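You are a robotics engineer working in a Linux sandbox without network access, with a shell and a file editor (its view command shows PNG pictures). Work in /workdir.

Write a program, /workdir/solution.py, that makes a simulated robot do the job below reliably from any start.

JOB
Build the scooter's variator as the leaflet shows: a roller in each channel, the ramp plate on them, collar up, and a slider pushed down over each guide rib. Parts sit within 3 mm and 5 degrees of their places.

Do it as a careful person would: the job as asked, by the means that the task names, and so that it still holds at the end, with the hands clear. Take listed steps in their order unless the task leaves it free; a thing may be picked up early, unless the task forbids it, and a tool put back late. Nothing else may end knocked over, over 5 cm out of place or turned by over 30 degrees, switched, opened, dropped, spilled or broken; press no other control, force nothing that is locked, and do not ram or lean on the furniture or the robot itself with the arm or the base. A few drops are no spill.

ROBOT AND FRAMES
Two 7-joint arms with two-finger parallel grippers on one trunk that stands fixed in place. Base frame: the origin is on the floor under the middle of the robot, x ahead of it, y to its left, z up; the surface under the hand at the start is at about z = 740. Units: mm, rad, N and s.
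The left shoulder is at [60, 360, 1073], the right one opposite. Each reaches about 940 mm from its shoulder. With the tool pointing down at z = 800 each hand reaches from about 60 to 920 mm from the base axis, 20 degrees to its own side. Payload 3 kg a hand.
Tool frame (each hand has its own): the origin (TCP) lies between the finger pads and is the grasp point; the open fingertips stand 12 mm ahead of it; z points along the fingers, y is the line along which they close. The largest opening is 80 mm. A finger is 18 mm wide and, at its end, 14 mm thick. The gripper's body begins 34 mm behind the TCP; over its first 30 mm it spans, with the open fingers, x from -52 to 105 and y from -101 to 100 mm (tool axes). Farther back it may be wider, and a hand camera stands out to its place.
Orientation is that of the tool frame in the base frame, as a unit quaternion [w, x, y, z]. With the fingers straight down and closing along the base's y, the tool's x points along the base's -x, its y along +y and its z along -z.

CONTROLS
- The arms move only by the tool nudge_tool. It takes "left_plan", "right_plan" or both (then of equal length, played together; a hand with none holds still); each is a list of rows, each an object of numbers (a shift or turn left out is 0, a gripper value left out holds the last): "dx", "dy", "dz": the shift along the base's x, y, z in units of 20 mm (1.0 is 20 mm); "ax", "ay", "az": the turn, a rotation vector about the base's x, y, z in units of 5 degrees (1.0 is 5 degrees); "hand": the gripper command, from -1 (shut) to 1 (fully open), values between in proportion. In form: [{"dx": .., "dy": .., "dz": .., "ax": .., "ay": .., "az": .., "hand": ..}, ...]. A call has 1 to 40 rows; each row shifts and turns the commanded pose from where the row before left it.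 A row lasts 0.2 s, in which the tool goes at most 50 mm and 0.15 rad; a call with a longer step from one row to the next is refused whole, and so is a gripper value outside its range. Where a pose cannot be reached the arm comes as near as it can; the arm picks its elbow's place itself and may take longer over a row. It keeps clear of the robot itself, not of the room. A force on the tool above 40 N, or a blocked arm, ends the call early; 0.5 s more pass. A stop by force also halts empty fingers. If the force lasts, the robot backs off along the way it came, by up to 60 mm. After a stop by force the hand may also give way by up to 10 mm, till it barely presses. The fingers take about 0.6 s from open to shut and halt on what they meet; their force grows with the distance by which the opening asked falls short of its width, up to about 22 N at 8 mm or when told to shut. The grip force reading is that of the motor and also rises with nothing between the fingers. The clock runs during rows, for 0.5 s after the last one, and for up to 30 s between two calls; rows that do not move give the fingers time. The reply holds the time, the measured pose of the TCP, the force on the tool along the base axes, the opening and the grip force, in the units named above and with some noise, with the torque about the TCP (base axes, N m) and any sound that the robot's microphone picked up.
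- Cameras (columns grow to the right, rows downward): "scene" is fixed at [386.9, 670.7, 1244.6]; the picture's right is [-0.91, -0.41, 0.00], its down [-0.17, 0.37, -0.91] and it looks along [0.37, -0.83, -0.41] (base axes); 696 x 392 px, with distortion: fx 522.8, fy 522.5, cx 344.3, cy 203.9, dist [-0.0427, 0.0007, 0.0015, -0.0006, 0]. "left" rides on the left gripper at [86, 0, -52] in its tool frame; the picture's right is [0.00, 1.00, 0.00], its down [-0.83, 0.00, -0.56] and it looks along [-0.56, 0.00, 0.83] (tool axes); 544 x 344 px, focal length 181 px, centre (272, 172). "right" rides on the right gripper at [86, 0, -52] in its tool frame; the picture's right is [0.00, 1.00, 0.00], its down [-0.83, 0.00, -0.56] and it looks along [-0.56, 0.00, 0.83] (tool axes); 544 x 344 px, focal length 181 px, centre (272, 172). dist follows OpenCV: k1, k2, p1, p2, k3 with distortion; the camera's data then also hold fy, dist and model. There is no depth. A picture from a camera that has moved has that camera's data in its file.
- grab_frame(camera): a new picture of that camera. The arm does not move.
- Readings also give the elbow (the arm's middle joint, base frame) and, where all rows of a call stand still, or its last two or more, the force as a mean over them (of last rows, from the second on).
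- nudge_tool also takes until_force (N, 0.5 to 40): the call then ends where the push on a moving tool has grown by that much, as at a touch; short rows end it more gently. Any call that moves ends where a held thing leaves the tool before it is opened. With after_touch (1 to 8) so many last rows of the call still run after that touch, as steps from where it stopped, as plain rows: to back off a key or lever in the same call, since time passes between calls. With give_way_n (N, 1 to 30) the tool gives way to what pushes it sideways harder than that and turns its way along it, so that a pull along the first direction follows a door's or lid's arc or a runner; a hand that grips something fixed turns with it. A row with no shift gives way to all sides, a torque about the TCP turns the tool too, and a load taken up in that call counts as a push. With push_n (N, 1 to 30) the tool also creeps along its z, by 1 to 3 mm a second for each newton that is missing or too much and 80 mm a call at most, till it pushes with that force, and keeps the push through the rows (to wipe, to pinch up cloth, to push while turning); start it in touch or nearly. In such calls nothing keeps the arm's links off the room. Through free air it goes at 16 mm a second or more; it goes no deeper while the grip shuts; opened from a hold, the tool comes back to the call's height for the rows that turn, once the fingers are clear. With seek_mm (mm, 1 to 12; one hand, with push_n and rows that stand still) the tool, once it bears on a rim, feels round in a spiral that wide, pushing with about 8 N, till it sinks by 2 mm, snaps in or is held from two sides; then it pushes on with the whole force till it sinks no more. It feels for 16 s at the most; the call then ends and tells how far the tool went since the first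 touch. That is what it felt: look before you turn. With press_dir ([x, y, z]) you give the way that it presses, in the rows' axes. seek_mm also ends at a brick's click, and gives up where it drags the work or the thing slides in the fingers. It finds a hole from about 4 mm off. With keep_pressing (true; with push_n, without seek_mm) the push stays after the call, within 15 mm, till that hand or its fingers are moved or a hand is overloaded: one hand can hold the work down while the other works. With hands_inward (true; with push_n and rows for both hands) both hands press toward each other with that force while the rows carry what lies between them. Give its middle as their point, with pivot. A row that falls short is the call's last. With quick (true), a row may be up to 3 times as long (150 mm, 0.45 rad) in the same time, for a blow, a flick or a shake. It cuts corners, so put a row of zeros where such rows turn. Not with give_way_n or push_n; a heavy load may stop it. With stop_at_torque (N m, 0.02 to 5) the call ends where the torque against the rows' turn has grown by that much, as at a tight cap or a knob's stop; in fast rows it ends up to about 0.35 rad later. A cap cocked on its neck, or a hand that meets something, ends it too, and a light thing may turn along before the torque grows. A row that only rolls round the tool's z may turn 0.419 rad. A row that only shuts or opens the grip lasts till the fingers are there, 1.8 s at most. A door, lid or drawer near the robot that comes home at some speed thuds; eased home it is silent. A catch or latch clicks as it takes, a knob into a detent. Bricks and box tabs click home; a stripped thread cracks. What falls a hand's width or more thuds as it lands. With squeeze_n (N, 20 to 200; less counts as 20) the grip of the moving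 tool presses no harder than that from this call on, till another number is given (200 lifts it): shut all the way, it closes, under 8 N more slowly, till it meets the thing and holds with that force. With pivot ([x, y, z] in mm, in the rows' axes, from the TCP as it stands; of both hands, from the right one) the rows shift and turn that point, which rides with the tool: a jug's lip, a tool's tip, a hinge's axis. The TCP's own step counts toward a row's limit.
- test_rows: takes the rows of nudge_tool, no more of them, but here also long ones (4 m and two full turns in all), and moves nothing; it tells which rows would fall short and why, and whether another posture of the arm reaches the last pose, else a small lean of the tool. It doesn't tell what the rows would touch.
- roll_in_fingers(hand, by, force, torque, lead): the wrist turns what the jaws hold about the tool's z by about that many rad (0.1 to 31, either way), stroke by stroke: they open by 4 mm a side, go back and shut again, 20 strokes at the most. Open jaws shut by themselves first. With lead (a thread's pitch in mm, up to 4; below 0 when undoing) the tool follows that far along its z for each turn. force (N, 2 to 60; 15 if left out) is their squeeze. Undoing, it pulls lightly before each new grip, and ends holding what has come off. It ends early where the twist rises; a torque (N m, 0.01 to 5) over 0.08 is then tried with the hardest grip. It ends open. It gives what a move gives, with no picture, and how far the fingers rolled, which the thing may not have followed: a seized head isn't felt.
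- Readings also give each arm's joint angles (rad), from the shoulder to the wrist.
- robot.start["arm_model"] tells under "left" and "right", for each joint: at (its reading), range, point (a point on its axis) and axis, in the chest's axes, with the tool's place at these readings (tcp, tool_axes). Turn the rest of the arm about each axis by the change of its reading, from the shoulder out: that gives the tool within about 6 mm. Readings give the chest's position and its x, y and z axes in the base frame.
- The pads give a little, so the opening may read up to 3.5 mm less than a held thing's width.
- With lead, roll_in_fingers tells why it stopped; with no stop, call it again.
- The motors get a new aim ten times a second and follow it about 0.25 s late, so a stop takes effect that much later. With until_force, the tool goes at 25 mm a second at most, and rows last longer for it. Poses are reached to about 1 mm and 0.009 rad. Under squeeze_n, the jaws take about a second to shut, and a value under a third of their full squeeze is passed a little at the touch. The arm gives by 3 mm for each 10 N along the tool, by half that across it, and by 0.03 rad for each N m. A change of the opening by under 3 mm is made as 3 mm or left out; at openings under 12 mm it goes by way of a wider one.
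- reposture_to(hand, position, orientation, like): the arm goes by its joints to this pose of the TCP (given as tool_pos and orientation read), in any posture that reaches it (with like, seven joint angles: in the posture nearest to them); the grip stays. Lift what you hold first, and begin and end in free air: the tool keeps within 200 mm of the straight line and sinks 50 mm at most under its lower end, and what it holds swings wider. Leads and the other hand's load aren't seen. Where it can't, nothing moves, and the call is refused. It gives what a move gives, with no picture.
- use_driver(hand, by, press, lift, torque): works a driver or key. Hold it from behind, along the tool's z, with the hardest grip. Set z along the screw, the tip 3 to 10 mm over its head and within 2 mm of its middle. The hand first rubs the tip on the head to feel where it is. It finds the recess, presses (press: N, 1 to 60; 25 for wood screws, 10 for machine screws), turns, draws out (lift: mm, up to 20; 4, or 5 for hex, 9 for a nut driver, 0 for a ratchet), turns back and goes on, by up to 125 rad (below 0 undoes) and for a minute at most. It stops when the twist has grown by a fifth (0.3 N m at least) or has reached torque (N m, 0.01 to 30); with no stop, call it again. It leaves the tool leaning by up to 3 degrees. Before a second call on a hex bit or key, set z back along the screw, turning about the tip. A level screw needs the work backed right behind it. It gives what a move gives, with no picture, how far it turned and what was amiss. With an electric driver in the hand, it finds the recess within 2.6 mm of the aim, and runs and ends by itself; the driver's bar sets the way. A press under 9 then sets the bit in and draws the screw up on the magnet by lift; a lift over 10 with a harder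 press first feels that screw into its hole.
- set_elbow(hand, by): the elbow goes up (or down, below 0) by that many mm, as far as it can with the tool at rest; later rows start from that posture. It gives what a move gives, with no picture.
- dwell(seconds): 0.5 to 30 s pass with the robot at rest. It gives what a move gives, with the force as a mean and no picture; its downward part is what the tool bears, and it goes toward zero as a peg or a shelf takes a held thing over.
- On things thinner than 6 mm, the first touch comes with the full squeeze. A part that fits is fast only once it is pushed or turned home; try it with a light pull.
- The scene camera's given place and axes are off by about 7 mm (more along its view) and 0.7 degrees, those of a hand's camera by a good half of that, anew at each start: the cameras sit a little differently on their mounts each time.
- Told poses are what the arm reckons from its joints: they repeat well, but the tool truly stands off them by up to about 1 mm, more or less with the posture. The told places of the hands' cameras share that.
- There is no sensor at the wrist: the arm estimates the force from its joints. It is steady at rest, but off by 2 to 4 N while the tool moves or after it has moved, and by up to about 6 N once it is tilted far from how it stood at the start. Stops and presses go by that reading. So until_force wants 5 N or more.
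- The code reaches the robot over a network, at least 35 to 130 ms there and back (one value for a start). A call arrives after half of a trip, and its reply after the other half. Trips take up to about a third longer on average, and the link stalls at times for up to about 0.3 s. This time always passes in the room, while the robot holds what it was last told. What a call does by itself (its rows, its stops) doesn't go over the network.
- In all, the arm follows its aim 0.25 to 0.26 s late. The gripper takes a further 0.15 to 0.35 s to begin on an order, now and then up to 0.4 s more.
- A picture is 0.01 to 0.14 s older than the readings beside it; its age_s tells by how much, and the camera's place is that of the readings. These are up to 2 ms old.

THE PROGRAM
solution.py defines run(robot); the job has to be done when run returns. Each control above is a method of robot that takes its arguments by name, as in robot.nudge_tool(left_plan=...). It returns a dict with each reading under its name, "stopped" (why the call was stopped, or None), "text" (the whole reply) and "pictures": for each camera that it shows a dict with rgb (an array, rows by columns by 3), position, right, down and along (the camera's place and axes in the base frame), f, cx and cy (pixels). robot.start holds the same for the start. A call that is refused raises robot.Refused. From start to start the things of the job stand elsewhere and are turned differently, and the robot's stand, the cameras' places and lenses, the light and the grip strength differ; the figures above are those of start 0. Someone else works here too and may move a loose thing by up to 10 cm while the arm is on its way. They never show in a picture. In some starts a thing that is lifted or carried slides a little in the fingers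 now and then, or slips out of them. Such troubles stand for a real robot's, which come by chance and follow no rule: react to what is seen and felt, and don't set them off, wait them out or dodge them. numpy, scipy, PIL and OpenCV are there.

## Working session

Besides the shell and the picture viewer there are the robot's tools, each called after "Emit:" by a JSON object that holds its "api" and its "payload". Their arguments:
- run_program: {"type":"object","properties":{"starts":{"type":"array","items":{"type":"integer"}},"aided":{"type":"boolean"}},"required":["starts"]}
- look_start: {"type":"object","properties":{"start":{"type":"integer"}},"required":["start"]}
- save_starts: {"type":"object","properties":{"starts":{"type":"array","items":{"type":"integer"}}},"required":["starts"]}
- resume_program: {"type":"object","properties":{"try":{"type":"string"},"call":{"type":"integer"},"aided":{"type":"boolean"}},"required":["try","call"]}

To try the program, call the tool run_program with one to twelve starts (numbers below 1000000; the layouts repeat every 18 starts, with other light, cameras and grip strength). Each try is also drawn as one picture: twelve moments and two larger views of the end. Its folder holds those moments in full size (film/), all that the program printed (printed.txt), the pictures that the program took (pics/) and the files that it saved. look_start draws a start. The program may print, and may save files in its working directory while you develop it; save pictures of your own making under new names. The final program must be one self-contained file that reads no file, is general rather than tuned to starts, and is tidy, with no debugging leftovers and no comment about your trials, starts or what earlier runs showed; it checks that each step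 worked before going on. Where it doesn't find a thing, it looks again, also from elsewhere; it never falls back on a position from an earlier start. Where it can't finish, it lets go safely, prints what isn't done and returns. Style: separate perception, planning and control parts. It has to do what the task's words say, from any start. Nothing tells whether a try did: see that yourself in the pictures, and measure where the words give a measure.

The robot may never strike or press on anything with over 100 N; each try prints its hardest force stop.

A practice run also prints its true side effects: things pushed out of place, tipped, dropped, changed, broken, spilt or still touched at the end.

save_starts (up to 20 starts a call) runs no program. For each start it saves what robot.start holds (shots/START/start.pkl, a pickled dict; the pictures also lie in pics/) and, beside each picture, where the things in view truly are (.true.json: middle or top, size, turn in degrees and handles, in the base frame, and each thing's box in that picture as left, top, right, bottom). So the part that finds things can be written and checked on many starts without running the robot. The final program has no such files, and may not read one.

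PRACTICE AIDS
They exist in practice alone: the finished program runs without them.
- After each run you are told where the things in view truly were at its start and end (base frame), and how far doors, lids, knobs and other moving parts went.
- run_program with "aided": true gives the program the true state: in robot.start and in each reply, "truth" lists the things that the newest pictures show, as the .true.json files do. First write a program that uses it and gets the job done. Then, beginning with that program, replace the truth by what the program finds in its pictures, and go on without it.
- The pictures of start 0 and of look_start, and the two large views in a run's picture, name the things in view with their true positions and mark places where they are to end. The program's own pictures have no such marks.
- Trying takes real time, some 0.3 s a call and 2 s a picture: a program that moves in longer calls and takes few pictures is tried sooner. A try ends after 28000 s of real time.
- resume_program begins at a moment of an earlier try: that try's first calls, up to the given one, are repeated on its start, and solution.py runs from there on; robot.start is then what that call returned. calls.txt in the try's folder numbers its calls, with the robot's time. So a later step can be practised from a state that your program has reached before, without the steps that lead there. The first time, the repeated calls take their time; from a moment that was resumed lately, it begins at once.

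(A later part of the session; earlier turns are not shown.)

View /workdir/dev/o.png

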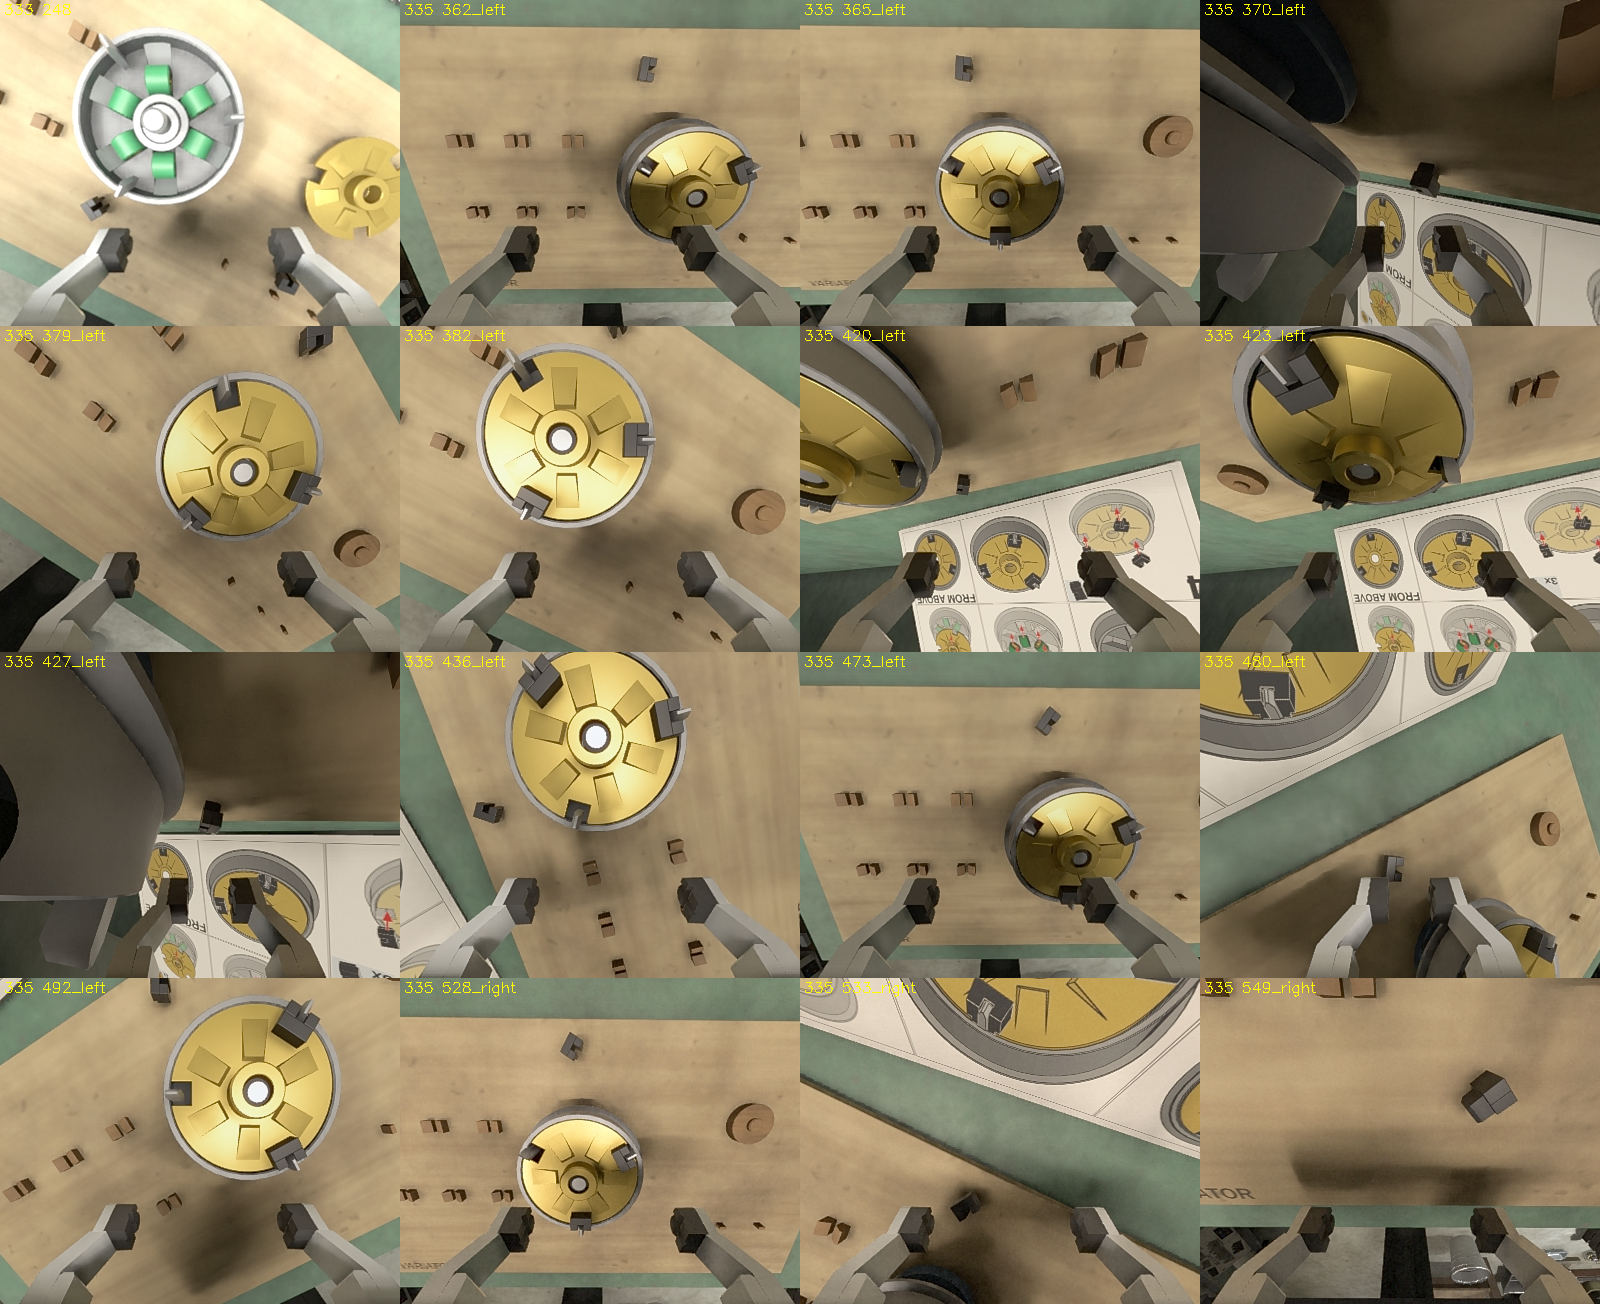

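```bash
cd /workdir && for d in runs/*; do s=${d##*start}; if [ $((s % 18)) -eq 11 ]; then echo "== $d $(wc -l < $d/calls.txt)"; grep -i "setback\|built\|not done" $d/printed.txt | cut -c1-120 | uniq -c | head -8; fi; done; cat src/55_routes.py
```

```text
== runs/012_start11 48
== runs/013_start11 50
== runs/022_start29 565
      1 Setback: the fingers did not get hold of the slider.
      1 Setback: the slider is no longer where it was.
      1 Setback: a slider does not sit in its place.
      1 Setback: the slider is stuck.
      1 The variator is built.
== runs/032_start47 424
      1 Setback: the fingers did not get hold of the slider.
      1 The variator is built.
== runs/033_start101 492
      1 Setback: the plate slipped out of the fingers.
      1 Setback: the fingers did not get hold of the slider.
      1 The variator is built.
== runs/034_start101 476
      1 Setback: the roller slipped out of the fingers.
      1 Setback: the fingers did not get hold of the slider.
      1 The variator is built.
== runs/035_start119 729
      1 Setback: the roller does not sit in its place.
      1 Setback: the slider is no longer where it was.
      4 Setback: the fingers did not get hold of the slider.
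      4 Setback: there is no way to take hold of the slider.
      1 Not done; these are not in their places: 1 of 3 slider(s).
== runs/036_start119 595
      1 The variator is built.
== runs/039_start137 470
      1 Setback: the slider is no longer where it was.
      1 The variator is built.
== runs/040_start209 423
      1 The variator is built.
== runs/048_start1019 480
      1 Setback: the hand touched something on its way down to the slider.
      1 The variator is built.
== runs/048_start1109 443
      1 The variator is built.
== runs/053_start317 555
      1 Setback: the roller slipped out of the fingers.
      1 Setback: the slider slipped out of the fingers.
      1 The variator is built.
== runs/054_start335 560
      3 Setback: the fingers did not get hold of the slider.
      1 The variator is built.


# --------------------------------------------------------------------------------------
# Planning: grasps, and the routes that take a part to its seat
# --------------------------------------------------------------------------------------

def pad_cover(tool, face):
    """The area of a face, given as points of 1 mm2 each, that lies under the pad."""
    x, _, z = apply(inverse(tool), face).T
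    return np.sum((np.abs(x) < 8.5) & (z < FINGERTIP - 0.3) & (z > -6) & (np.abs(x) + z < 17.7))


def face_points(half_width, half_height, round_off=False):
    x, z = np.meshgrid(np.arange(0.5 - half_width, half_width), np.arange(0.5 - half_height, half_height))
    points = np.stack([x, 0 * x, z], -1).reshape(-1, 3)
    return points[np.hypot(x, z).ravel() < half_width] if round_off else points


def grasps_across(width, frame, face, angles, depths, offsets=(0,)):
    """Grasps that close along the y of frame, turned about it; face is what the pads press on, in that frame."""
    for angle, depth, offset in itertools.product(angles, depths, offsets):
        tool = turn("y", angle) @ tool_pose((offset, 0, FINGERTIP - depth), 0)
        cover = pad_cover(tool, face)
        if cover >= min(38, 0.7 * len(face)):
            for end in (0, 180):
                yield frame @ tool @ turn("z", end), width, 150 / cover + abs(offset) / 10


class Grasps:
    """The ways to hold a part: the tool's poses in its frame, the widths, and how poor each hold is."""

    def __init__(self, likenesses, seating, *others):
        self.likenesses = np.array(likenesses)      # the turns that leave the part looking the same
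        seating = list(seating)
        self.tools, self.widths, self.costs = map(np.array, zip(*itertools.chain(seating, *others)))
        self.seating = np.arange(len(self.tools)) < len(seating)


AROUND = np.arange(0, 360, 7.5)
GRASPS = {
    "roller": Grasps([turn("z", end) @ turn("y", angle) for end in (0, 180) for angle in range(0, 360, 5)],
                     grasps_across(ROLLER_LENGTH, np.eye(4), face_points(8.5, 8.5, round_off=True), [0],
                                   (-4, -3, -2, -1, 0, 1), (0, -3.5, 3.5, -5, 5, -6.5, 6.5)),
                     grasps_across(2 * ROLLER_RADIUS, turn("z", 90), face_points(7, 3), AROUND, (1, 3, 6))),
    "plate": Grasps([turn("z", angle) for angle in (0, 120, 240)],
                    (grasp for heading in range(0, 180, 15) for grasp in grasps_across(
                        2 * COLLAR_RADIUS, shift(z=9.5) @ turn("z", heading), face_points(5, 5),
                        np.arange(-24, 25, 6), (1, 3.5)))),
    "slider": Grasps([np.eye(4)],
                     grasps_across(17, shift(z=4.25), face_points(6, 4), AROUND, (0.5, 2, 3.2, 5.5, 8), (0, -4, 4)),
                     grasps_across(12, shift(z=4.25) @ turn("z", 90), face_points(8.5, 4), AROUND, (0.5, 3, 5.5, 8)),
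                     grasps_across(17, shift(1.7) @ turn("x", 90), face_points(4, 4), AROUND, (3, 5), (0, -4.5, 4.5)))}

# Where the fingers may leave a part, in the frame of its seat, and at what cost: a roller falls the last bit.
RELEASES = {"roller": [(shift(1.2, 0, 6), 0), (shift(1.2, 0, 7), 0.6), (shift(1.2, 0, 8.2), 2)],
            "plate": [(np.eye(4), 0)], "slider": [(shift(z=0.5), 0)]}
ROOM_TO_REST = {"roller": 32, "plate": 52, "slider": 32}
LEG_COST, EASY_LEG, LEAST_ROOM = 3.0, 14.0, 0.8
MOST_LEAN, SEATING_LEAN = 53.0, 28.0
# A tight hold is set by roll, lean, tilt, an offset along the pads, the bite, and how far the hand stands aside.
HOLD_LIMITS = np.array([(-90, -50, -27, -7, -2, -31), (450, 50, 27, 7, 12, 31)])


def crowding(tools, width, terrain):
    """How tight it is for the hand at these poses; infinite where it does not fit."""
    room = terrain.room_for_hand(tools, width, width + FINGER_PLAY)
    costs = np.where(room > LEAST_ROOM, np.maximum(0, 2 - room) / 2, np.inf)
    free = np.isfinite(costs)
    costs[free] += terrain.room_for_hand(tools[free], width, width + FINGER_PLAY, 3) < LEAST_ROOM
    return costs


class Access:
    """What each grasp of a part at one pose costs each arm."""

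    def __init__(self, kind, pose, terrain, seat=None, extra=0.0):
        grasps = GRASPS[kind]
        self.pose, self.seat = pose, seat
        tools = (pose @ grasps.likenesses)[:, None] @ grasps.tools
        lean = np.abs(lean_of(tools))
        upright = lean < MOST_LEAN if seat is None else grasps.seating & (lean < SEATING_LEAN)
        level = upright & (np.abs(tools[..., 2, 1]) < 0.1)
        costs = np.full((len(SIDES),) + level.shape, np.inf)
        costs[:, level] = [posture_cost(side, tools[level]) for side in SIDES]
        for width in np.unique(grasps.widths):
            chosen = np.isfinite(costs.min(0)) & (grasps.widths == width)
            costs[:, chosen] += crowding(tools[chosen], width, terrain)
        costs += extra + lean / 30 + (lean / 25) ** 2
        self.costs, self.turns = costs.min(1), grasps.likenesses[costs.argmin(1)]


@dataclass
class Leg:
    """One carry: which arm takes the part how, and where it puts it."""
    part: Part
    side: str
    width: float
    turn: np.ndarray        # the likeness of the part, where it lies, that the grasp refers to
    grasp: np.ndarray       # the tool in the frame of that likeness
    target: np.ndarray      # the pose of that likeness when it is let go
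    seat: int               # the number of the seat, or None for a stop on the way
    cost: float
    aside: float = 0.0      # how far the open hand stands off the part, along the closing line
    way_out: tuple = (0.0, 0.0, 0.0)    # the level move from the picking pose to where the hand can rise

    @property
    def opening(self):
        return min(WIDEST, self.width + FINGER_PLAY + 2 * abs(self.aside))

    @property
    def picking_pose(self):
        return self.part.pose @ self.turn @ self.grasp @ shift(y=self.aside)


def cheapest_leg(part, source, targets, onward=0.0):
    """The best carry to one of the targets, after each of which the onward cost is still to pay."""
    grasps = GRASPS[part.kind]
    totals = np.array([target.costs for target in targets]) + np.reshape(onward, (-1, 1, 1))
    totals = totals + source.costs + grasps.costs
    number, side, grasp = np.unravel_index(totals.argmin(), totals.shape)
    target = targets[number]
    return Leg(part, SIDES[side], grasps.widths[grasp], source.turns[side, grasp], grasps.tools[grasp],
               target.pose @ target.turns[side, grasp], target.seat, totals.min() + LEG_COST)


def free_spots(scene, terrain, room, inset=22):
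    """Places this far in from the board's near edge that have this much room around them."""
    spots = apply(scene.board, box_corners(np.linspace(-240, 240, 13), [inset - BOARD_SIZE[1] / 2], [0]))
    return sorted(spots[terrain.height(spots, room) < scene.board[2, 3] + 1], key=lambda spot: abs(spot[1]))


def stopping_poses(part, scene, terrain):
    """Where a part can be set down to be taken anew, and at what cost: near the board's edge, or on a cradle."""
    spots = free_spots(scene, terrain, ROOM_TO_REST[part.kind])[:4]
    if part.kind == "roller":
        return [(pose, 0) for pose in scene.free_cradles()] + [
            (shift(*spot) @ turn("z", yaw) @ ROLLER_RESTS[0], 3) for spot in spots for yaw in range(0, 180, 30)]
    rests = SLIDER_RESTS[:5] if part.kind == "slider" else [np.eye(4)]
    return [(shift(*spot) @ turn("z", yaw) @ rest, 0) for spot in spots for rest in rests for yaw in range(0, 360, 30)]


def relayed_leg(part, source, seats, scene):
    """The first carry of the best route that sets the part down on the way, up to three times."""
    terrain = scene.terrain(part)
    stops = [Access(part.kind, pose, terrain, None, extra) for pose, extra in stopping_poses(part, scene, terrain)]
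    if not stops:
        return None
    table, finish = np.array([stop.costs for stop in stops]), np.min([seat.costs for seat in seats], 0)
    for _ in range(3):
        onward = (table + finish + GRASPS[part.kind].costs).min((1, 2)) + LEG_COST
        finish = np.minimum(finish, (table + onward[:, None, None]).min(0))
    return cheapest_leg(part, source, stops, onward)


def nips(part, settings):
    """For each setting the tool's pose, centred on the part, the part's width, and how poor that hold is.

    The bite is how far the fingertips pass the points at which the part has about its full width.
    """
    bulk = apply(part.pose, np.vstack(SHAPES[part.kind].corners[:1 if part.kind == "plate" else None]))
    axes = Rotation.from_euler("ZYX", settings[:, :3], degrees=True).as_matrix() * [-1, 1, -1]
    offsets, bites, asides = settings[:, 3:].T
    onsets = (4.5 * np.minimum(s * axes[..., 1], [1, 1, 0]) + axes[..., 2] for s in (-1, 1))
    a, b = (np.einsum("ni,nij->jn", bulk[(onset @ bulk.T).argmin(1)], axes) for onset in onsets)
    across = axes[..., 1] @ bulk.T
    origins = np.c_[(a[0] + b[0]) / 2 + offsets, (across.min(1) + across.max(1)) / 2,
                    np.maximum(a[2], b[2]) - FINGERTIP + bites]
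    tools = np.tile(np.eye(4), (len(settings), 1, 1))
    tools[:, :3, :3], tools[:, :3, 3] = axes, np.einsum("nij,nj->ni", axes, origins)
    widths, middles = np.ptp(across, axis=1), inverse(tools)[:, :3] @ np.append(part.middle, 1)
    escape = np.maximum(0, np.maximum(middles[:, 2] - 10, np.abs(middles[:, 0]) - 5))
    return tools, widths, (8 * np.exp(-bites / 4) + 3 * np.maximum(0, np.abs(a[0] - b[0]) / 2 + np.abs(offsets) - 6)
                           + (0.08 + 0.04 * escape) * np.abs(asides) + (widths + np.abs(middles[:, 0])) / 6
                           + 5 * np.abs(axes[:, 2, 1]) + np.abs(lean_of(tools)) / 40)


def shifted_along_y(tools, lengths):
    shifted = tools.copy()
    shifted[:, :3, 3] += lengths[:, None] * tools[:, :3, 1]
    return shifted


def finger_room(tools, widths, openings, whole, rest, coarseness):
    """How far the fingers could go down from each pose: open, in the whole terrain, and as they shut, in the rest."""
    tip, upper = (points[:len(points) // 2:coarseness] for points in finger_points(0, 0))
    rooms = []
    for hands in (tools, tools @ turn("z", 180)):
        rooms.append(whole.room_under(shifted_along_y(hands, openings / 2), np.vstack([tip, upper]), 0) + 1.2)
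        rooms += [rest.room_under(shifted_along_y(hands, gaps / 2), tip[::2], 1) + 2
                  for gaps in (widths, (widths + openings) / 2)]
    return np.min(rooms, 0)


def spare_reaches(tools):
    """For each arm and pose, the reach that is left; twisting the last joint too far counts against it."""
    return np.array([np.minimum(spare_reach(side, tools), (TWIST_RANGE - np.abs(twist_of(side, tools))) / 4)
                     for side in SIDES])


def way_from_eaves(points, pulley):
    """The level move, away from the pulley, after which none of these points is under its eaves."""
    offsets = points - pulley[:3, 3]
    depth = PULLEY_RADIUS + 2 - np.hypot(*offsets[offsets[:, 2] < EAVES_HEIGHT, :2].T).min(initial=np.inf)
    return max(depth, 0) * unit(offsets.mean(0) * [1, 1, 0])


def way_out(leg, scene, hollow, solid):
    """The shortest level move, across the closing line, that frees hand and part from under the pulley's eaves."""
    if scene.in_pulley(leg.part):
        return np.zeros(3)
    tool, lift = leg.picking_pose, shift(z=3)
    way = unit(np.cross(tool[:3, 1], UP))
    way *= np.copysign(1, way @ (tool - scene.pulley)[:3, 3])
    poses = np.array([shift(*(length * way)) @ tool for length in range(0, 61, 6)])
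    hand = np.vstack([HAND_BODY, *finger_points(round(leg.opening), round(leg.opening))])
    load = load_points(leg.part.kind, inverse(leg.grasp))
    passable = (hollow.room_under(poses, hand, 0) > -0.5) & (hollow.room_under(lift @ poses, load, 0) > 0)
    passable[0] = True
    free = solid.room_under(lift @ poses, np.vstack([hand, load]), 0) > 0
    ends = np.nonzero(free & np.logical_and.accumulate(passable))[0]
    return None if not len(ends) else way * (6 * ends[0] + 4 * (ends[0] > 0))


def evolve(tribes, rate, generations):
    """Differential evolution within each tribe of settings; gives the tribes and their members, the best first."""
    def rated(settings):
        return rate(settings.reshape(-1, settings.shape[-1])).reshape(settings.shape[:2])

    costs, size, rows = rated(tribes), tribes.shape[1], np.arange(len(tribes))[:, None]
    for _ in range(generations):
        leaders = tribes[rows, np.argsort(costs)[:, np.random.randint(size // 4, size=size)]]
        steps = leaders - tribes + tribes[:, np.random.permutation(size)] - tribes[:, np.random.permutation(size)]
        trials = np.clip(tribes + np.random.uniform(0.4, 0.9, (size, 1)) * steps, *HOLD_LIMITS)
        trial_costs = rated(trials)
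        tribes, costs = np.where((trial_costs < costs)[..., None], trials, tribes), np.minimum(costs, trial_costs)
    return tribes[rows, np.argsort(costs)][np.argsort(costs.min(1))]


def tight_holds(part, scene):
    """The best holds, with scant margins, on a part that none of the usual grasps reaches.

    Where only one finger gets near, the hand stands aside and sweeps the part in as it shuts.
    """
    whole, rest = (HollowTerrain(scene.things(without), scene.ground, scene.pulley) for without in (None, part))
    solid = scene.terrain(part)

    def weigh(settings, coarseness):
        centred, widths, costs = nips(part, settings)
        asides = np.copysign(np.minimum(np.abs(settings[:, 5]), (WIDEST - FINGER_PLAY - widths) / 2), settings[:, 5])
        tools, openings = shifted_along_y(centred, asides), widths + FINGER_PLAY + 2 * np.abs(asides)
        spares = spare_reaches(tools)
        margins = np.min([spares.max(0), solid.room_under(tools, HAND_BODY[::coarseness], 1),
                          finger_room(tools, widths, openings, whole, rest, coarseness)], 0)
        costs += np.maximum(0, 4 - margins) / 2 + 4 * np.maximum(0, 1.5 - margins)
        costs += np.abs(asides) * scene.in_pulley(part)
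        return costs, margins, spares.argmax(0), widths, centred, asides

    tribes = np.random.uniform(*HOLD_LIMITS, (96, 32, 6))
    tribes[..., 0] = np.linspace(0, 360, len(tribes))[:, None] + np.random.uniform(-15, 15, tribes.shape[:2])
    tribes[::2, :, 5] = 0
    for count, coarseness in ((96, 5), (64, 3), (40, 2), (24, 1), (16, 1)):
        best = tribes[:count]
        best[:, 4:] += np.random.normal(0, coarseness * np.array([2, 1.2, 1, 0.7, 0.7, 1]), best[:, 4:].shape)
        best[:] = evolve(np.clip(best, *HOLD_LIMITS), lambda settings: weigh(settings, coarseness)[0], 15)
    for cost, margin, side, width, tool, aside in zip(*weigh(np.vstack(tribes[:, :8:4]), 1)):
        leg = Leg(part, SIDES[side], width, np.eye(4), inverse(part.pose) @ tool, None, None, cost, aside)
        leg.way_out = way_out(leg, scene, rest, solid) if margin > 0.8 else None
        if leg.way_out is not None and spare_reach(leg.side, shift(*leg.way_out) @ leg.picking_pose) > 0.8:
            yield leg


def first_fetching_leg(parts, scene):
    """A carry that takes one of these parts out of a tight spot and sets it down in the open."""
    for part in parts:
        terrain = scene.terrain(part)
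        depth = part.pose[2, 3] - apply(part.pose, np.vstack(SHAPES[part.kind].corners))[:, 2].min()
        places = [place for inset in (75, 50, 22)
                  for place in free_spots(scene, terrain, ROOM_TO_REST[part.kind], inset)]
        for leg in sorted(tight_holds(part, scene), key=lambda leg: leg.cost + np.random.uniform(0, 0.5)):
            for place in places:
                target = moved_to(part.pose, place + depth * UP)
                tools = (target @ leg.grasp)[None]
                room = terrain.room_for_hand(tools, leg.width, leg.width + FINGER_PLAY, 2, least=-3)[0]
                if np.isfinite(posture_cost(leg.side, tools)) and room > -3:
                    leg.target = shift(z=max(0, -room)) @ target
                    return leg
    raise Setback(f"there is no way to take hold of the {parts[0].kind}")


def seat_accesses(kind, number, scene, terrain):
    return [Access(kind, scene.pulley @ SEATS[kind][number] @ release, terrain, number, extra)
            for release, extra in RELEASES[kind]]


def cost_if_last(leg, source, scene):
    """What that carry would cost with all the other seats filled."""
    kind = leg.part.kind
    others = [(SHAPES[kind], scene.pulley @ seat) for number, seat in enumerate(SEATS[kind]) if number != leg.seat]
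    return cheapest_leg(leg.part, source, seat_accesses(kind, leg.seat, scene, Terrain(others, scene.terrain()))).cost


def plan_leg(kind, scene):
    """The next carry. Parts and seats are paired off, and the pair that can least wait goes first."""
    fallen = sorted(filter(scene.in_pulley, scene.loose), key=lambda part: -part.middle[2])
    if fallen:
        return first_fetching_leg(fallen, scene)
    parts, terrain = scene.parts(kind), scene.terrain()
    sources = [Access(kind, part.pose, scene.terrain(part)) for part in parts]
    seats = [seat_accesses(kind, number, scene, terrain) for number in scene.free_seats(kind)]
    direct = [[cheapest_leg(part, source, seat) for seat in seats] for part, source in zip(parts, sources)]
    pairs = zip(*linear_sum_assignment([[min(leg.cost, 2 * EASY_LEG) for leg in legs] for legs in direct]))
    easy = [(direct[i][j], sources[i]) for i, j in pairs if direct[i][j].cost < EASY_LEG]
    if easy:
        return max(easy, key=lambda pair: (cost_if_last(*pair, scene), pair[0].cost))[0]
    for part, source, own in zip(parts, sources, direct):
        best = min(filter(None, own + [relayed_leg(part, source, sum(seats, []), scene)]), key=lambda leg: leg.cost)
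        if np.isfinite(best.cost):
            return best
    return first_fetching_leg(parts, scene)
```

```bash
cd /workdir && cat dev/ev.sh; ls src dev/*.py | head -30; cat build.sh; sed -n 1,200p src/9*.py 2>/dev/null | head -120
```

```text
#!/bin/bash
# events of one run
grep "^plan_leg\|^!!\|^refit_pulley\|^work_down\|^locate_held\|stopped\|^find_fallen\|^confirm\|^grip\|^refine.*False" /workdir/runs/$1/trace.txt | sed 's/plan_leg === //; s/-0\.0/0/g; s/, 0\.0/, 0/g; s/aside 0 //; s/way \[[-0. ]*\]//; s/the force on the tool changed by as much as was asked//' | cut -c1-${2:-200}
dev/ba.py
dev/ba2.py
dev/base.py
dev/chk.py
dev/e.py
dev/e1.py
dev/e10.py
dev/e2.py
dev/e3.py
dev/e4.py
dev/e5.py
dev/e6.py
dev/e7.py
dev/e8.py
dev/e9.py
dev/efit.py
dev/ends.py
dev/final_049.py
dev/final_053.py
dev/final_054.py
dev/final_v1.py
dev/fitf.py
dev/fitf2.py
dev/fitp.py
dev/fitp2.py
dev/fitq.py
dev/fits.py
dev/geo.py
dev/hook.py
dev/hook2.py
#!/bin/bash
cd /workdir
if [ "$1" = final ]; then cat src/[0-8]*.py > solution.py
elif [ "$1" = drop ]; then cat src/[0-8]*.py dev/hook.py dev/hook2.py dev/hook3.py > solution.py; echo "$2" >> solution.py
else cat src/[0-8]*.py dev/hook.py dev/hook2.py > solution.py; echo "$1" >> solution.py; fi
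python -m py_compile solution.py && wc -l solution.py
```

Emit:
{"api": "run_program", "payload": {"starts": [336,337,338,339,340,341,342,343,344,345,346,347]}}

```text
start 336: the program ran to its end; ended at 950 s after 465 calls; force stops 0; side effects: none; picture: runs/055_start336/film.png
truly, at the start (base frame, mm): roller weight middle [799.0, 155.0, 768.0], turned -90.0 degrees; roller weight middle [799.0, 100.0, 768.0], turned -90.0 degrees; roller weight middle [799.0, 45.0, 768.0], turned -90.0 degrees; roller weight middle [719.0, 155.0, 768.0], turned -90.0 degrees; roller weight middle [719.0, 100.0, 768.0], turned -90.0 degrees; roller weight middle [719.0, 45.0, 768.0], turned -90.0 degrees; ramp plate middle [804.0, -215.0, 771.0], turned -50.0 degrees; guide slider middle [868.0, 68.0, 762.0], turned 10.0 degrees; guide slider middle [721.0, -187.0, 762.0], turned -164.0 degrees; guide slider middle [821.0, -308.0, 762.0], turned -154.0 degrees; variator pulley middle [769.0, -50.0, 799.0], turned -90.0 degrees; variator board middle [744.0, -50.0, 780.0], turned -90.0 degrees
truly, at the end (base frame, mm): ramp plate middle [770.0, -50.0, 814.0], turned 30.0 degrees; guide slider middle [731.0, -50.0, 810.0], turned -180.0 degrees; guide slider middle [788.0, -83.0, 810.0], turned -61.0 degrees; guide slider middle [789.0, -17.0, 810.0], turned 61.0 degrees
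Setback: the slider slipped out of the fingers.
The variator is built.

start 337: the program ran to its end; ended at 792 s after 404 calls; force stops 0; side effects: none; picture: runs/055_start337/film.png
truly, at the start (base frame, mm): roller weight middle [799.0, 105.0, 768.0], turned -90.0 degrees; roller weight middle [799.0, 50.0, 768.0], turned -90.0 degrees; roller weight middle [799.0, -5.0, 768.0], turned -90.0 degrees; roller weight middle [719.0, 105.0, 768.0], turned -90.0 degrees; roller weight middle [719.0, 50.0, 768.0], turned -90.0 degrees; roller weight middle [719.0, -5.0, 768.0], turned -90.0 degrees; ramp plate middle [804.0, -265.0, 771.0], turned -50.0 degrees; guide slider middle [622.0, 21.0, 762.0], turned -105.0 degrees; guide slider middle [631.0, -74.0, 762.0], turned 100.0 degrees; guide slider middle [909.0, -231.0, 746.0], turned -135.0 degrees; variator pulley middle [769.0, -100.0, 799.0], turned -90.0 degrees; variator board middle [744.0, -100.0, 780.0], turned -90.0 degrees
truly, at the end (base frame, mm): roller weight middle [747.0, -113.0, 798.0], turned -148.0 degrees; ramp plate middle [769.0, -100.0, 814.0], turned 31.0 degrees; guide slider middle [788.0, -132.0, 810.0], turned -59.0 degrees; guide slider middle [730.0, -100.0, 810.0], turned -179.0 degrees; guide slider middle [788.0, -66.0, 810.0], turned 61.0 degrees
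The variator is built.

start 338: the program ran to its end; ended at 578 s after 300 calls; force stops 0; side effects: none; picture: runs/055_start338/film.png
truly, at the start (base frame, mm): roller weight middle [799.0, 205.0, 768.0], turned -90.0 degrees; roller weight middle [799.0, 150.0, 768.0], turned -90.0 degrees; roller weight middle [799.0, 95.0, 768.0], turned -90.0 degrees; roller weight middle [719.0, 205.0, 768.0], turned -90.0 degrees; roller weight middle [719.0, 150.0, 768.0], turned -90.0 degrees; roller weight middle [719.0, 95.0, 768.0], turned -90.0 degrees; ramp plate middle [804.0, -165.0, 771.0], turned -50.0 degrees; guide slider middle [644.0, -150.0, 762.0], turned 60.0 degrees; guide slider middle [640.0, -199.0, 762.0], turned 47.0 degrees; guide slider middle [645.0, -263.0, 762.0], turned -59.0 degrees; variator pulley middle [769.0, 0.0, 799.0], turned -90.0 degrees; variator board middle [744.0, 0.0, 780.0], turned -90.0 degrees
truly, at the end (base frame, mm): ramp plate middle [769.0, 0.0, 814.0], turned -89.0 degrees; guide slider middle [788.0, 33.0, 810.0], turned 61.0 degrees; guide slider middle [730.0, -1.0, 810.0], turned -179.0 degrees; guide slider middle [788.0, -32.0, 810.0], turned -59.0 degrees
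The variator is built.

start 339: the program ran to its end; ended at 733 s after 383 calls; force stops 0; side effects: none; picture: runs/055_start339/film.png
truly, at the start (base frame, mm): roller weight middle [799.0, 55.0, 768.0], turned -90.0 degrees; roller weight middle [799.0, 0.0, 768.0], turned -90.0 degrees; roller weight middle [799.0, -55.0, 768.0], turned -90.0 degrees; roller weight middle [719.0, 55.0, 768.0], turned -90.0 degrees; roller weight middle [719.0, 0.0, 768.0], turned -90.0 degrees; roller weight middle [719.0, -55.0, 768.0], turned -90.0 degrees; ramp plate middle [804.0, -315.0, 771.0], turned -50.0 degrees; guide slider middle [686.0, -102.0, 762.0], turned -46.0 degrees; guide slider middle [662.0, -164.0, 762.0], turned 121.0 degrees; guide slider middle [632.0, -332.0, 762.0], turned -29.0 degrees
truly, at the end (base frame, mm): roller weight middle [746.0, -163.0, 798.0], turned -151.0 degrees; roller weight middle [770.0, -124.0, 798.0], turned -91.0 degrees; roller weight middle [747.0, -136.0, 798.0], turned 149.0 degrees; ramp plate middle [769.0, -150.0, 814.0], turned -91.0 degrees; guide slider middle [787.0, -183.0, 810.0], turned -61.0 degrees; guide slider middle [731.0, -149.0, 810.0], turned 179.0 degrees; guide slider middle [789.0, -117.0, 810.0], turned 60.0 degrees
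The variator is built.

start 340: the program ran to its end; ended at 879 s after 424 calls; force stops 0; side effects: none; picture: runs/055_start340/film.png
truly, at the start (base frame, mm): roller weight middle [799.0, 255.0, 768.0], turned -90.0 degrees; roller weight middle [799.0, 200.0, 768.0], turned -90.0 degrees; roller weight middle [799.0, 145.0, 768.0], turned -90.0 degrees; roller weight middle [719.0, 255.0, 768.0], turned -90.0 degrees; roller weight middle [719.0, 200.0, 768.0], turned -90.0 degrees; roller weight middle [719.0, 145.0, 768.0], turned -90.0 degrees; ramp plate middle [804.0, -115.0, 771.0], turned -50.0 degrees; guide slider middle [869.0, 41.0, 762.0], turned -125.0 degrees; guide slider middle [825.0, -207.0, 762.0], turned 69.0 degrees; guide slider middle [599.0, -55.0, 762.0], turned -27.0 degrees; variator pulley middle [769.0, 50.0, 799.0], turned -90.0 degrees; variator board middle [744.0, 50.0, 780.0], turned -90.0 degrees
truly, at the end (base frame, mm): ramp plate middle [769.0, 49.0, 814.0], turned -90.0 degrees; guide slider middle [788.0, 16.0, 810.0], turned -60.0 degrees; guide slider middle [731.0, 49.0, 810.0], turned -180.0 degrees; guide slider middle [788.0, 83.0, 810.0], turned 60.0 degrees
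Setback: the fingers did not get hold of the slider.
The variator is built.

start 341: the program ran to its end; ended at 822 s after 412 calls; force stops 0; side effects: none; picture: runs/055_start341/film.png
truly, at the start (base frame, mm): roller weight middle [799.0, 155.0, 768.0], turned -90.0 degrees; roller weight middle [799.0, 100.0, 768.0], turned -90.0 degrees; roller weight middle [799.0, 45.0, 768.0], turned -90.0 degrees; roller weight middle [719.0, 155.0, 768.0], turned -90.0 degrees; roller weight middle [719.0, 100.0, 768.0], turned -90.0 degrees; roller weight middle [719.0, 45.0, 768.0], turned -90.0 degrees; ramp plate middle [804.0, -215.0, 771.0], turned -50.0 degrees; guide slider middle [601.0, -79.0, 762.0], turned 143.0 degrees; guide slider middle [639.0, -17.0, 762.0], turned 66.0 degrees; guide slider middle [586.0, 21.0, 748.0], turned 176.0 degrees; variator pulley middle [769.0, -50.0, 799.0], turned -90.0 degrees; variator board middle [744.0, -50.0, 780.0], turned -90.0 degrees
truly, at the end (base frame, mm): ramp plate middle [770.0, -50.0, 814.0], turned -90.0 degrees; guide slider middle [732.0, -50.0, 810.0], turned 179.0 degrees; guide slider middle [788.0, -84.0, 810.0], turned -61.0 degrees; guide slider middle [789.0, -17.0, 810.0], turned 60.0 degrees
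The variator is built.

start 342: the program ran to its end; ended at 761 s after 372 calls; force stops 0; side effects: none; picture: runs/055_start342/film.png
truly, at the start (base frame, mm): roller weight middle [799.0, 155.0, 768.0], turned -90.0 degrees; roller weight middle [799.0, 100.0, 768.0], turned -90.0 degrees; roller weight middle [799.0, 45.0, 768.0], turned -90.0 degrees; roller weight middle [719.0, 155.0, 768.0], turned -90.0 degrees; roller weight middle [719.0, 100.0, 768.0], turned -90.0 degrees; roller weight middle [719.0, 45.0, 768.0], turned -90.0 degrees; ramp plate middle [804.0, -215.0, 771.0], turned -50.0 degrees; guide slider middle [762.0, 84.0, 762.0], turned 179.0 degrees; guide slider middle [860.0, -117.0, 762.0], turned 4.0 degrees; guide slider middle [620.0, -4.0, 762.0], turned -111.0 degrees; variator pulley middle [769.0, -50.0, 799.0], turned -90.0 degrees; variator board middle [744.0, -50.0, 780.0], turned -90.0 degrees
truly, at the end (base frame, mm): ramp plate middle [769.0, -50.0, 814.0], turned -90.0 degrees; guide slider middle [788.0, -17.0, 810.0], turned 60.0 degrees; guide slider middle [788.0, -83.0, 810.0], turned -60.0 degrees; guide slider middle [731.0, -50.0, 810.0], turned -179.0 degrees
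The variator is built.

start 343: the program ran to its end; ended at 2207 s after 959 calls; force stops 0; side effects: none; picture: runs/055_start343/film.png
truly, at the start (base frame, mm): roller weight middle [799.0, 205.0, 768.0], turned -90.0 degrees; roller weight middle [799.0, 150.0, 768.0], turned -90.0 degrees; roller weight middle [799.0, 95.0, 768.0], turned -90.0 degrees; roller weight middle [719.0, 205.0, 768.0], turned -90.0 degrees; roller weight middle [719.0, 150.0, 768.0], turned -90.0 degrees; roller weight middle [719.0, 95.0, 768.0], turned -90.0 degrees; ramp plate middle [804.0, -165.0, 771.0], turned -50.0 degrees; guide slider middle [887.0, 161.0, 762.0], turned -137.0 degrees; guide slider middle [635.0, -150.0, 762.0], turned -41.0 degrees; guide slider middle [693.0, -251.0, 762.0], turned -14.0 degrees; variator pulley middle [769.0, 0.0, 799.0], turned -90.0 degrees; variator board middle [744.0, 0.0, 780.0], turned -90.0 degrees
truly, at the end (base frame, mm): roller weight middle [768.0, -26.0, 798.0], turned -90.0 degrees; roller weight middle [792.0, 13.0, 798.0], turned -151.0 degrees; roller weight middle [661.0, -802.0, 749.0], turned -81.0 degrees; roller weight middle [746.0, -12.0, 798.0], turned 28.0 degrees; roller weight middle [770.0, 26.0, 798.0], turned -92.0 degrees; roller weight middle [747.0, 14.0, 798.0], turned -31.0 degrees; ramp plate middle [804.0, -165.0, 771.0], turned -50.0 degrees; guide slider middle [887.0, 161.0, 762.0], turned -137.0 degrees; guide slider middle [635.0, -150.0, 762.0], turned -41.0 degrees; guide slider middle [693.0, -251.0, 762.0], turned -14.0 degrees
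Setback: the roller slipped out of the fingers.
Setback: the roller slipped out of the fingers.
Setback: no roller is to be had.
Setback: no roller is to be had.
Setback: no roller is to be had.
Setback: no roller is to be had.
Setback: no roller is to be had.
Setback: no roller is to be had.
Setback: no roller is to be had.
Setback: no roller is to be had.
Not done; these are not in their places: 1 of 6 roller(s), 1 of 1 plate(s), 3 of 3 slider(s).

start 344: the program ran to its end; ended at 878 s after 431 calls; force stops 0; side effects: none; picture: runs/055_start344/film.png
truly, at the start (base frame, mm): roller weight middle [799.0, 155.0, 768.0], turned -90.0 degrees; roller weight middle [799.0, 100.0, 768.0], turned -90.0 degrees; roller weight middle [799.0, 45.0, 768.0], turned -90.0 degrees; roller weight middle [719.0, 155.0, 768.0], turned -90.0 degrees; roller weight middle [719.0, 100.0, 768.0], turned -90.0 degrees; roller weight middle [719.0, 45.0, 768.0], turned -90.0 degrees; ramp plate middle [804.0, -215.0, 771.0], turned -50.0 degrees; guide slider middle [799.0, -318.0, 762.0], turned -16.0 degrees; guide slider middle [760.0, 112.0, 762.0], turned -16.0 degrees; guide slider middle [659.0, -213.0, 762.0], turned -144.0 degrees; variator pulley middle [769.0, -50.0, 799.0], turned -90.0 degrees; variator board middle [744.0, -50.0, 780.0], turned -90.0 degrees
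truly, at the end (base frame, mm): ramp plate middle [769.0, -50.0, 814.0], turned -89.0 degrees; guide slider middle [788.0, -17.0, 810.0], turned 62.0 degrees; guide slider middle [731.0, -51.0, 810.0], turned -180.0 degrees; guide slider middle [788.0, -83.0, 810.0], turned -60.0 degrees
Setback: the roller slipped out of the fingers.
Setback: the hand touched something on its way down to the roller.
The variator is built.

start 345: the program ran to its end; ended at 831 s after 409 calls; force stops 0; side effects: none; picture: runs/055_start345/film.png
truly, at the start (base frame, mm): roller weight middle [799.0, 155.0, 768.0], turned -90.0 degrees; roller weight middle [799.0, 100.0, 768.0], turned -90.0 degrees; roller weight middle [799.0, 45.0, 768.0], turned -90.0 degrees; roller weight middle [719.0, 155.0, 768.0], turned -90.0 degrees; roller weight middle [719.0, 100.0, 768.0], turned -90.0 degrees; roller weight middle [719.0, 45.0, 768.0], turned -90.0 degrees; ramp plate middle [804.0, -215.0, 771.0], turned -50.0 degrees; guide slider middle [870.0, 110.0, 762.0], turned 136.0 degrees; guide slider middle [713.0, -123.0, 762.0], turned -83.0 degrees; guide slider middle [615.0, -167.0, 762.0], turned -24.0 degrees; variator pulley middle [769.0, -50.0, 799.0], turned -90.0 degrees; variator board middle [744.0, -50.0, 780.0], turned -90.0 degrees
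truly, at the end (base frame, mm): ramp plate middle [769.0, -50.0, 814.0], turned -91.0 degrees; guide slider middle [732.0, -50.0, 810.0], turned 178.0 degrees; guide slider middle [787.0, -84.0, 810.0], turned -62.0 degrees; guide slider middle [789.0, -17.0, 810.0], turned 60.0 degrees
Setback: the slider did not go down its rib.
The variator is built.

start 346: the program ran to its end; ended at 692 s after 355 calls; force stops 0; side effects: none; picture: runs/055_start346/film.png
truly, at the start (base frame, mm): roller weight middle [799.0, 255.0, 768.0], turned -90.0 degrees; roller weight middle [799.0, 200.0, 768.0], turned -90.0 degrees; roller weight middle [799.0, 145.0, 768.0], turned -90.0 degrees; roller weight middle [719.0, 255.0, 768.0], turned -90.0 degrees; roller weight middle [719.0, 200.0, 768.0], turned -90.0 degrees; roller weight middle [719.0, 145.0, 768.0], turned -90.0 degrees; ramp plate middle [804.0, -115.0, 771.0], turned -50.0 degrees; guide slider middle [600.0, 133.0, 762.0], turned 133.0 degrees; guide slider middle [682.0, -176.0, 762.0], turned 41.0 degrees; guide slider middle [771.0, -21.0, 762.0], turned 22.0 degrees; variator pulley middle [769.0, 50.0, 799.0], turned -90.0 degrees; variator board middle [744.0, 50.0, 780.0], turned -90.0 degrees
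truly, at the end (base frame, mm): ramp plate middle [770.0, 50.0, 814.0], turned -89.0 degrees; guide slider middle [788.0, 83.0, 810.0], turned 61.0 degrees; guide slider middle [731.0, 49.0, 810.0], turned -180.0 degrees; guide slider middle [789.0, 16.0, 810.0], turned -59.0 degrees
The variator is built.

start 347: the program ran to its end; ended at 1063 s after 455 calls; force stops 0; side effects: none; picture: runs/055_start347/film.png
truly, at the start (base frame, mm): roller weight middle [799.0, 255.0, 768.0], turned -90.0 degrees; roller weight middle [799.0, 200.0, 768.0], turned -90.0 degrees; roller weight middle [799.0, 145.0, 768.0], turned -90.0 degrees; roller weight middle [719.0, 255.0, 768.0], turned -90.0 degrees; roller weight middle [719.0, 200.0, 768.0], turned -90.0 degrees; roller weight middle [719.0, 145.0, 768.0], turned -90.0 degrees; ramp plate middle [804.0, -115.0, 771.0], turned -50.0 degrees; guide slider middle [618.0, -189.0, 762.0], turned 178.0 degrees; guide slider middle [636.0, 212.0, 762.0], turned 104.0 degrees; guide slider middle [760.0, -248.0, 746.0], turned 123.0 degrees; variator pulley middle [769.0, 50.0, 799.0], turned -90.0 degrees; variator board middle [744.0, 50.0, 780.0], turned -90.0 degrees
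truly, at the end (base frame, mm): roller weight middle [769.0, 24.0, 798.0], turned -92.0 degrees; roller weight middle [747.0, 63.0, 798.0], turned -32.0 degrees; roller weight middle [962.0, 136.0, 749.0], turned 158.0 degrees; roller weight middle [746.0, 36.0, 798.0], turned 30.0 degrees; roller weight middle [769.0, 76.0, 798.0], turned -89.0 degrees; roller weight middle [791.0, 37.0, 798.0], turned -30.0 degrees; ramp plate middle [804.0, -115.0, 771.0], turned -50.0 degrees; guide slider middle [618.0, -189.0, 762.0], turned 178.0 degrees; guide slider middle [636.0, 212.0, 762.0], turned 104.0 degrees; guide slider middle [760.0, -248.0, 746.0], turned 123.0 degrees
Setback: the roller slipped out of the fingers.
Setback: there is no way to take hold of the roller.
Setback: there is no way to take hold of the roller.
Setback: there is no way to take hold of the roller.
Setback: there is no way to take hold of the roller.
Setback: there is no way to take hold of the roller.
Setback: there is no way to take hold of the roller.
Setback: there is no way to take hold of the roller.
Setback: there is no way to take hold of the roller.
Not done; these are not in their places: 1 of 6 roller(s), 1 of 1 plate(s), 3 of 3 slider(s).
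```

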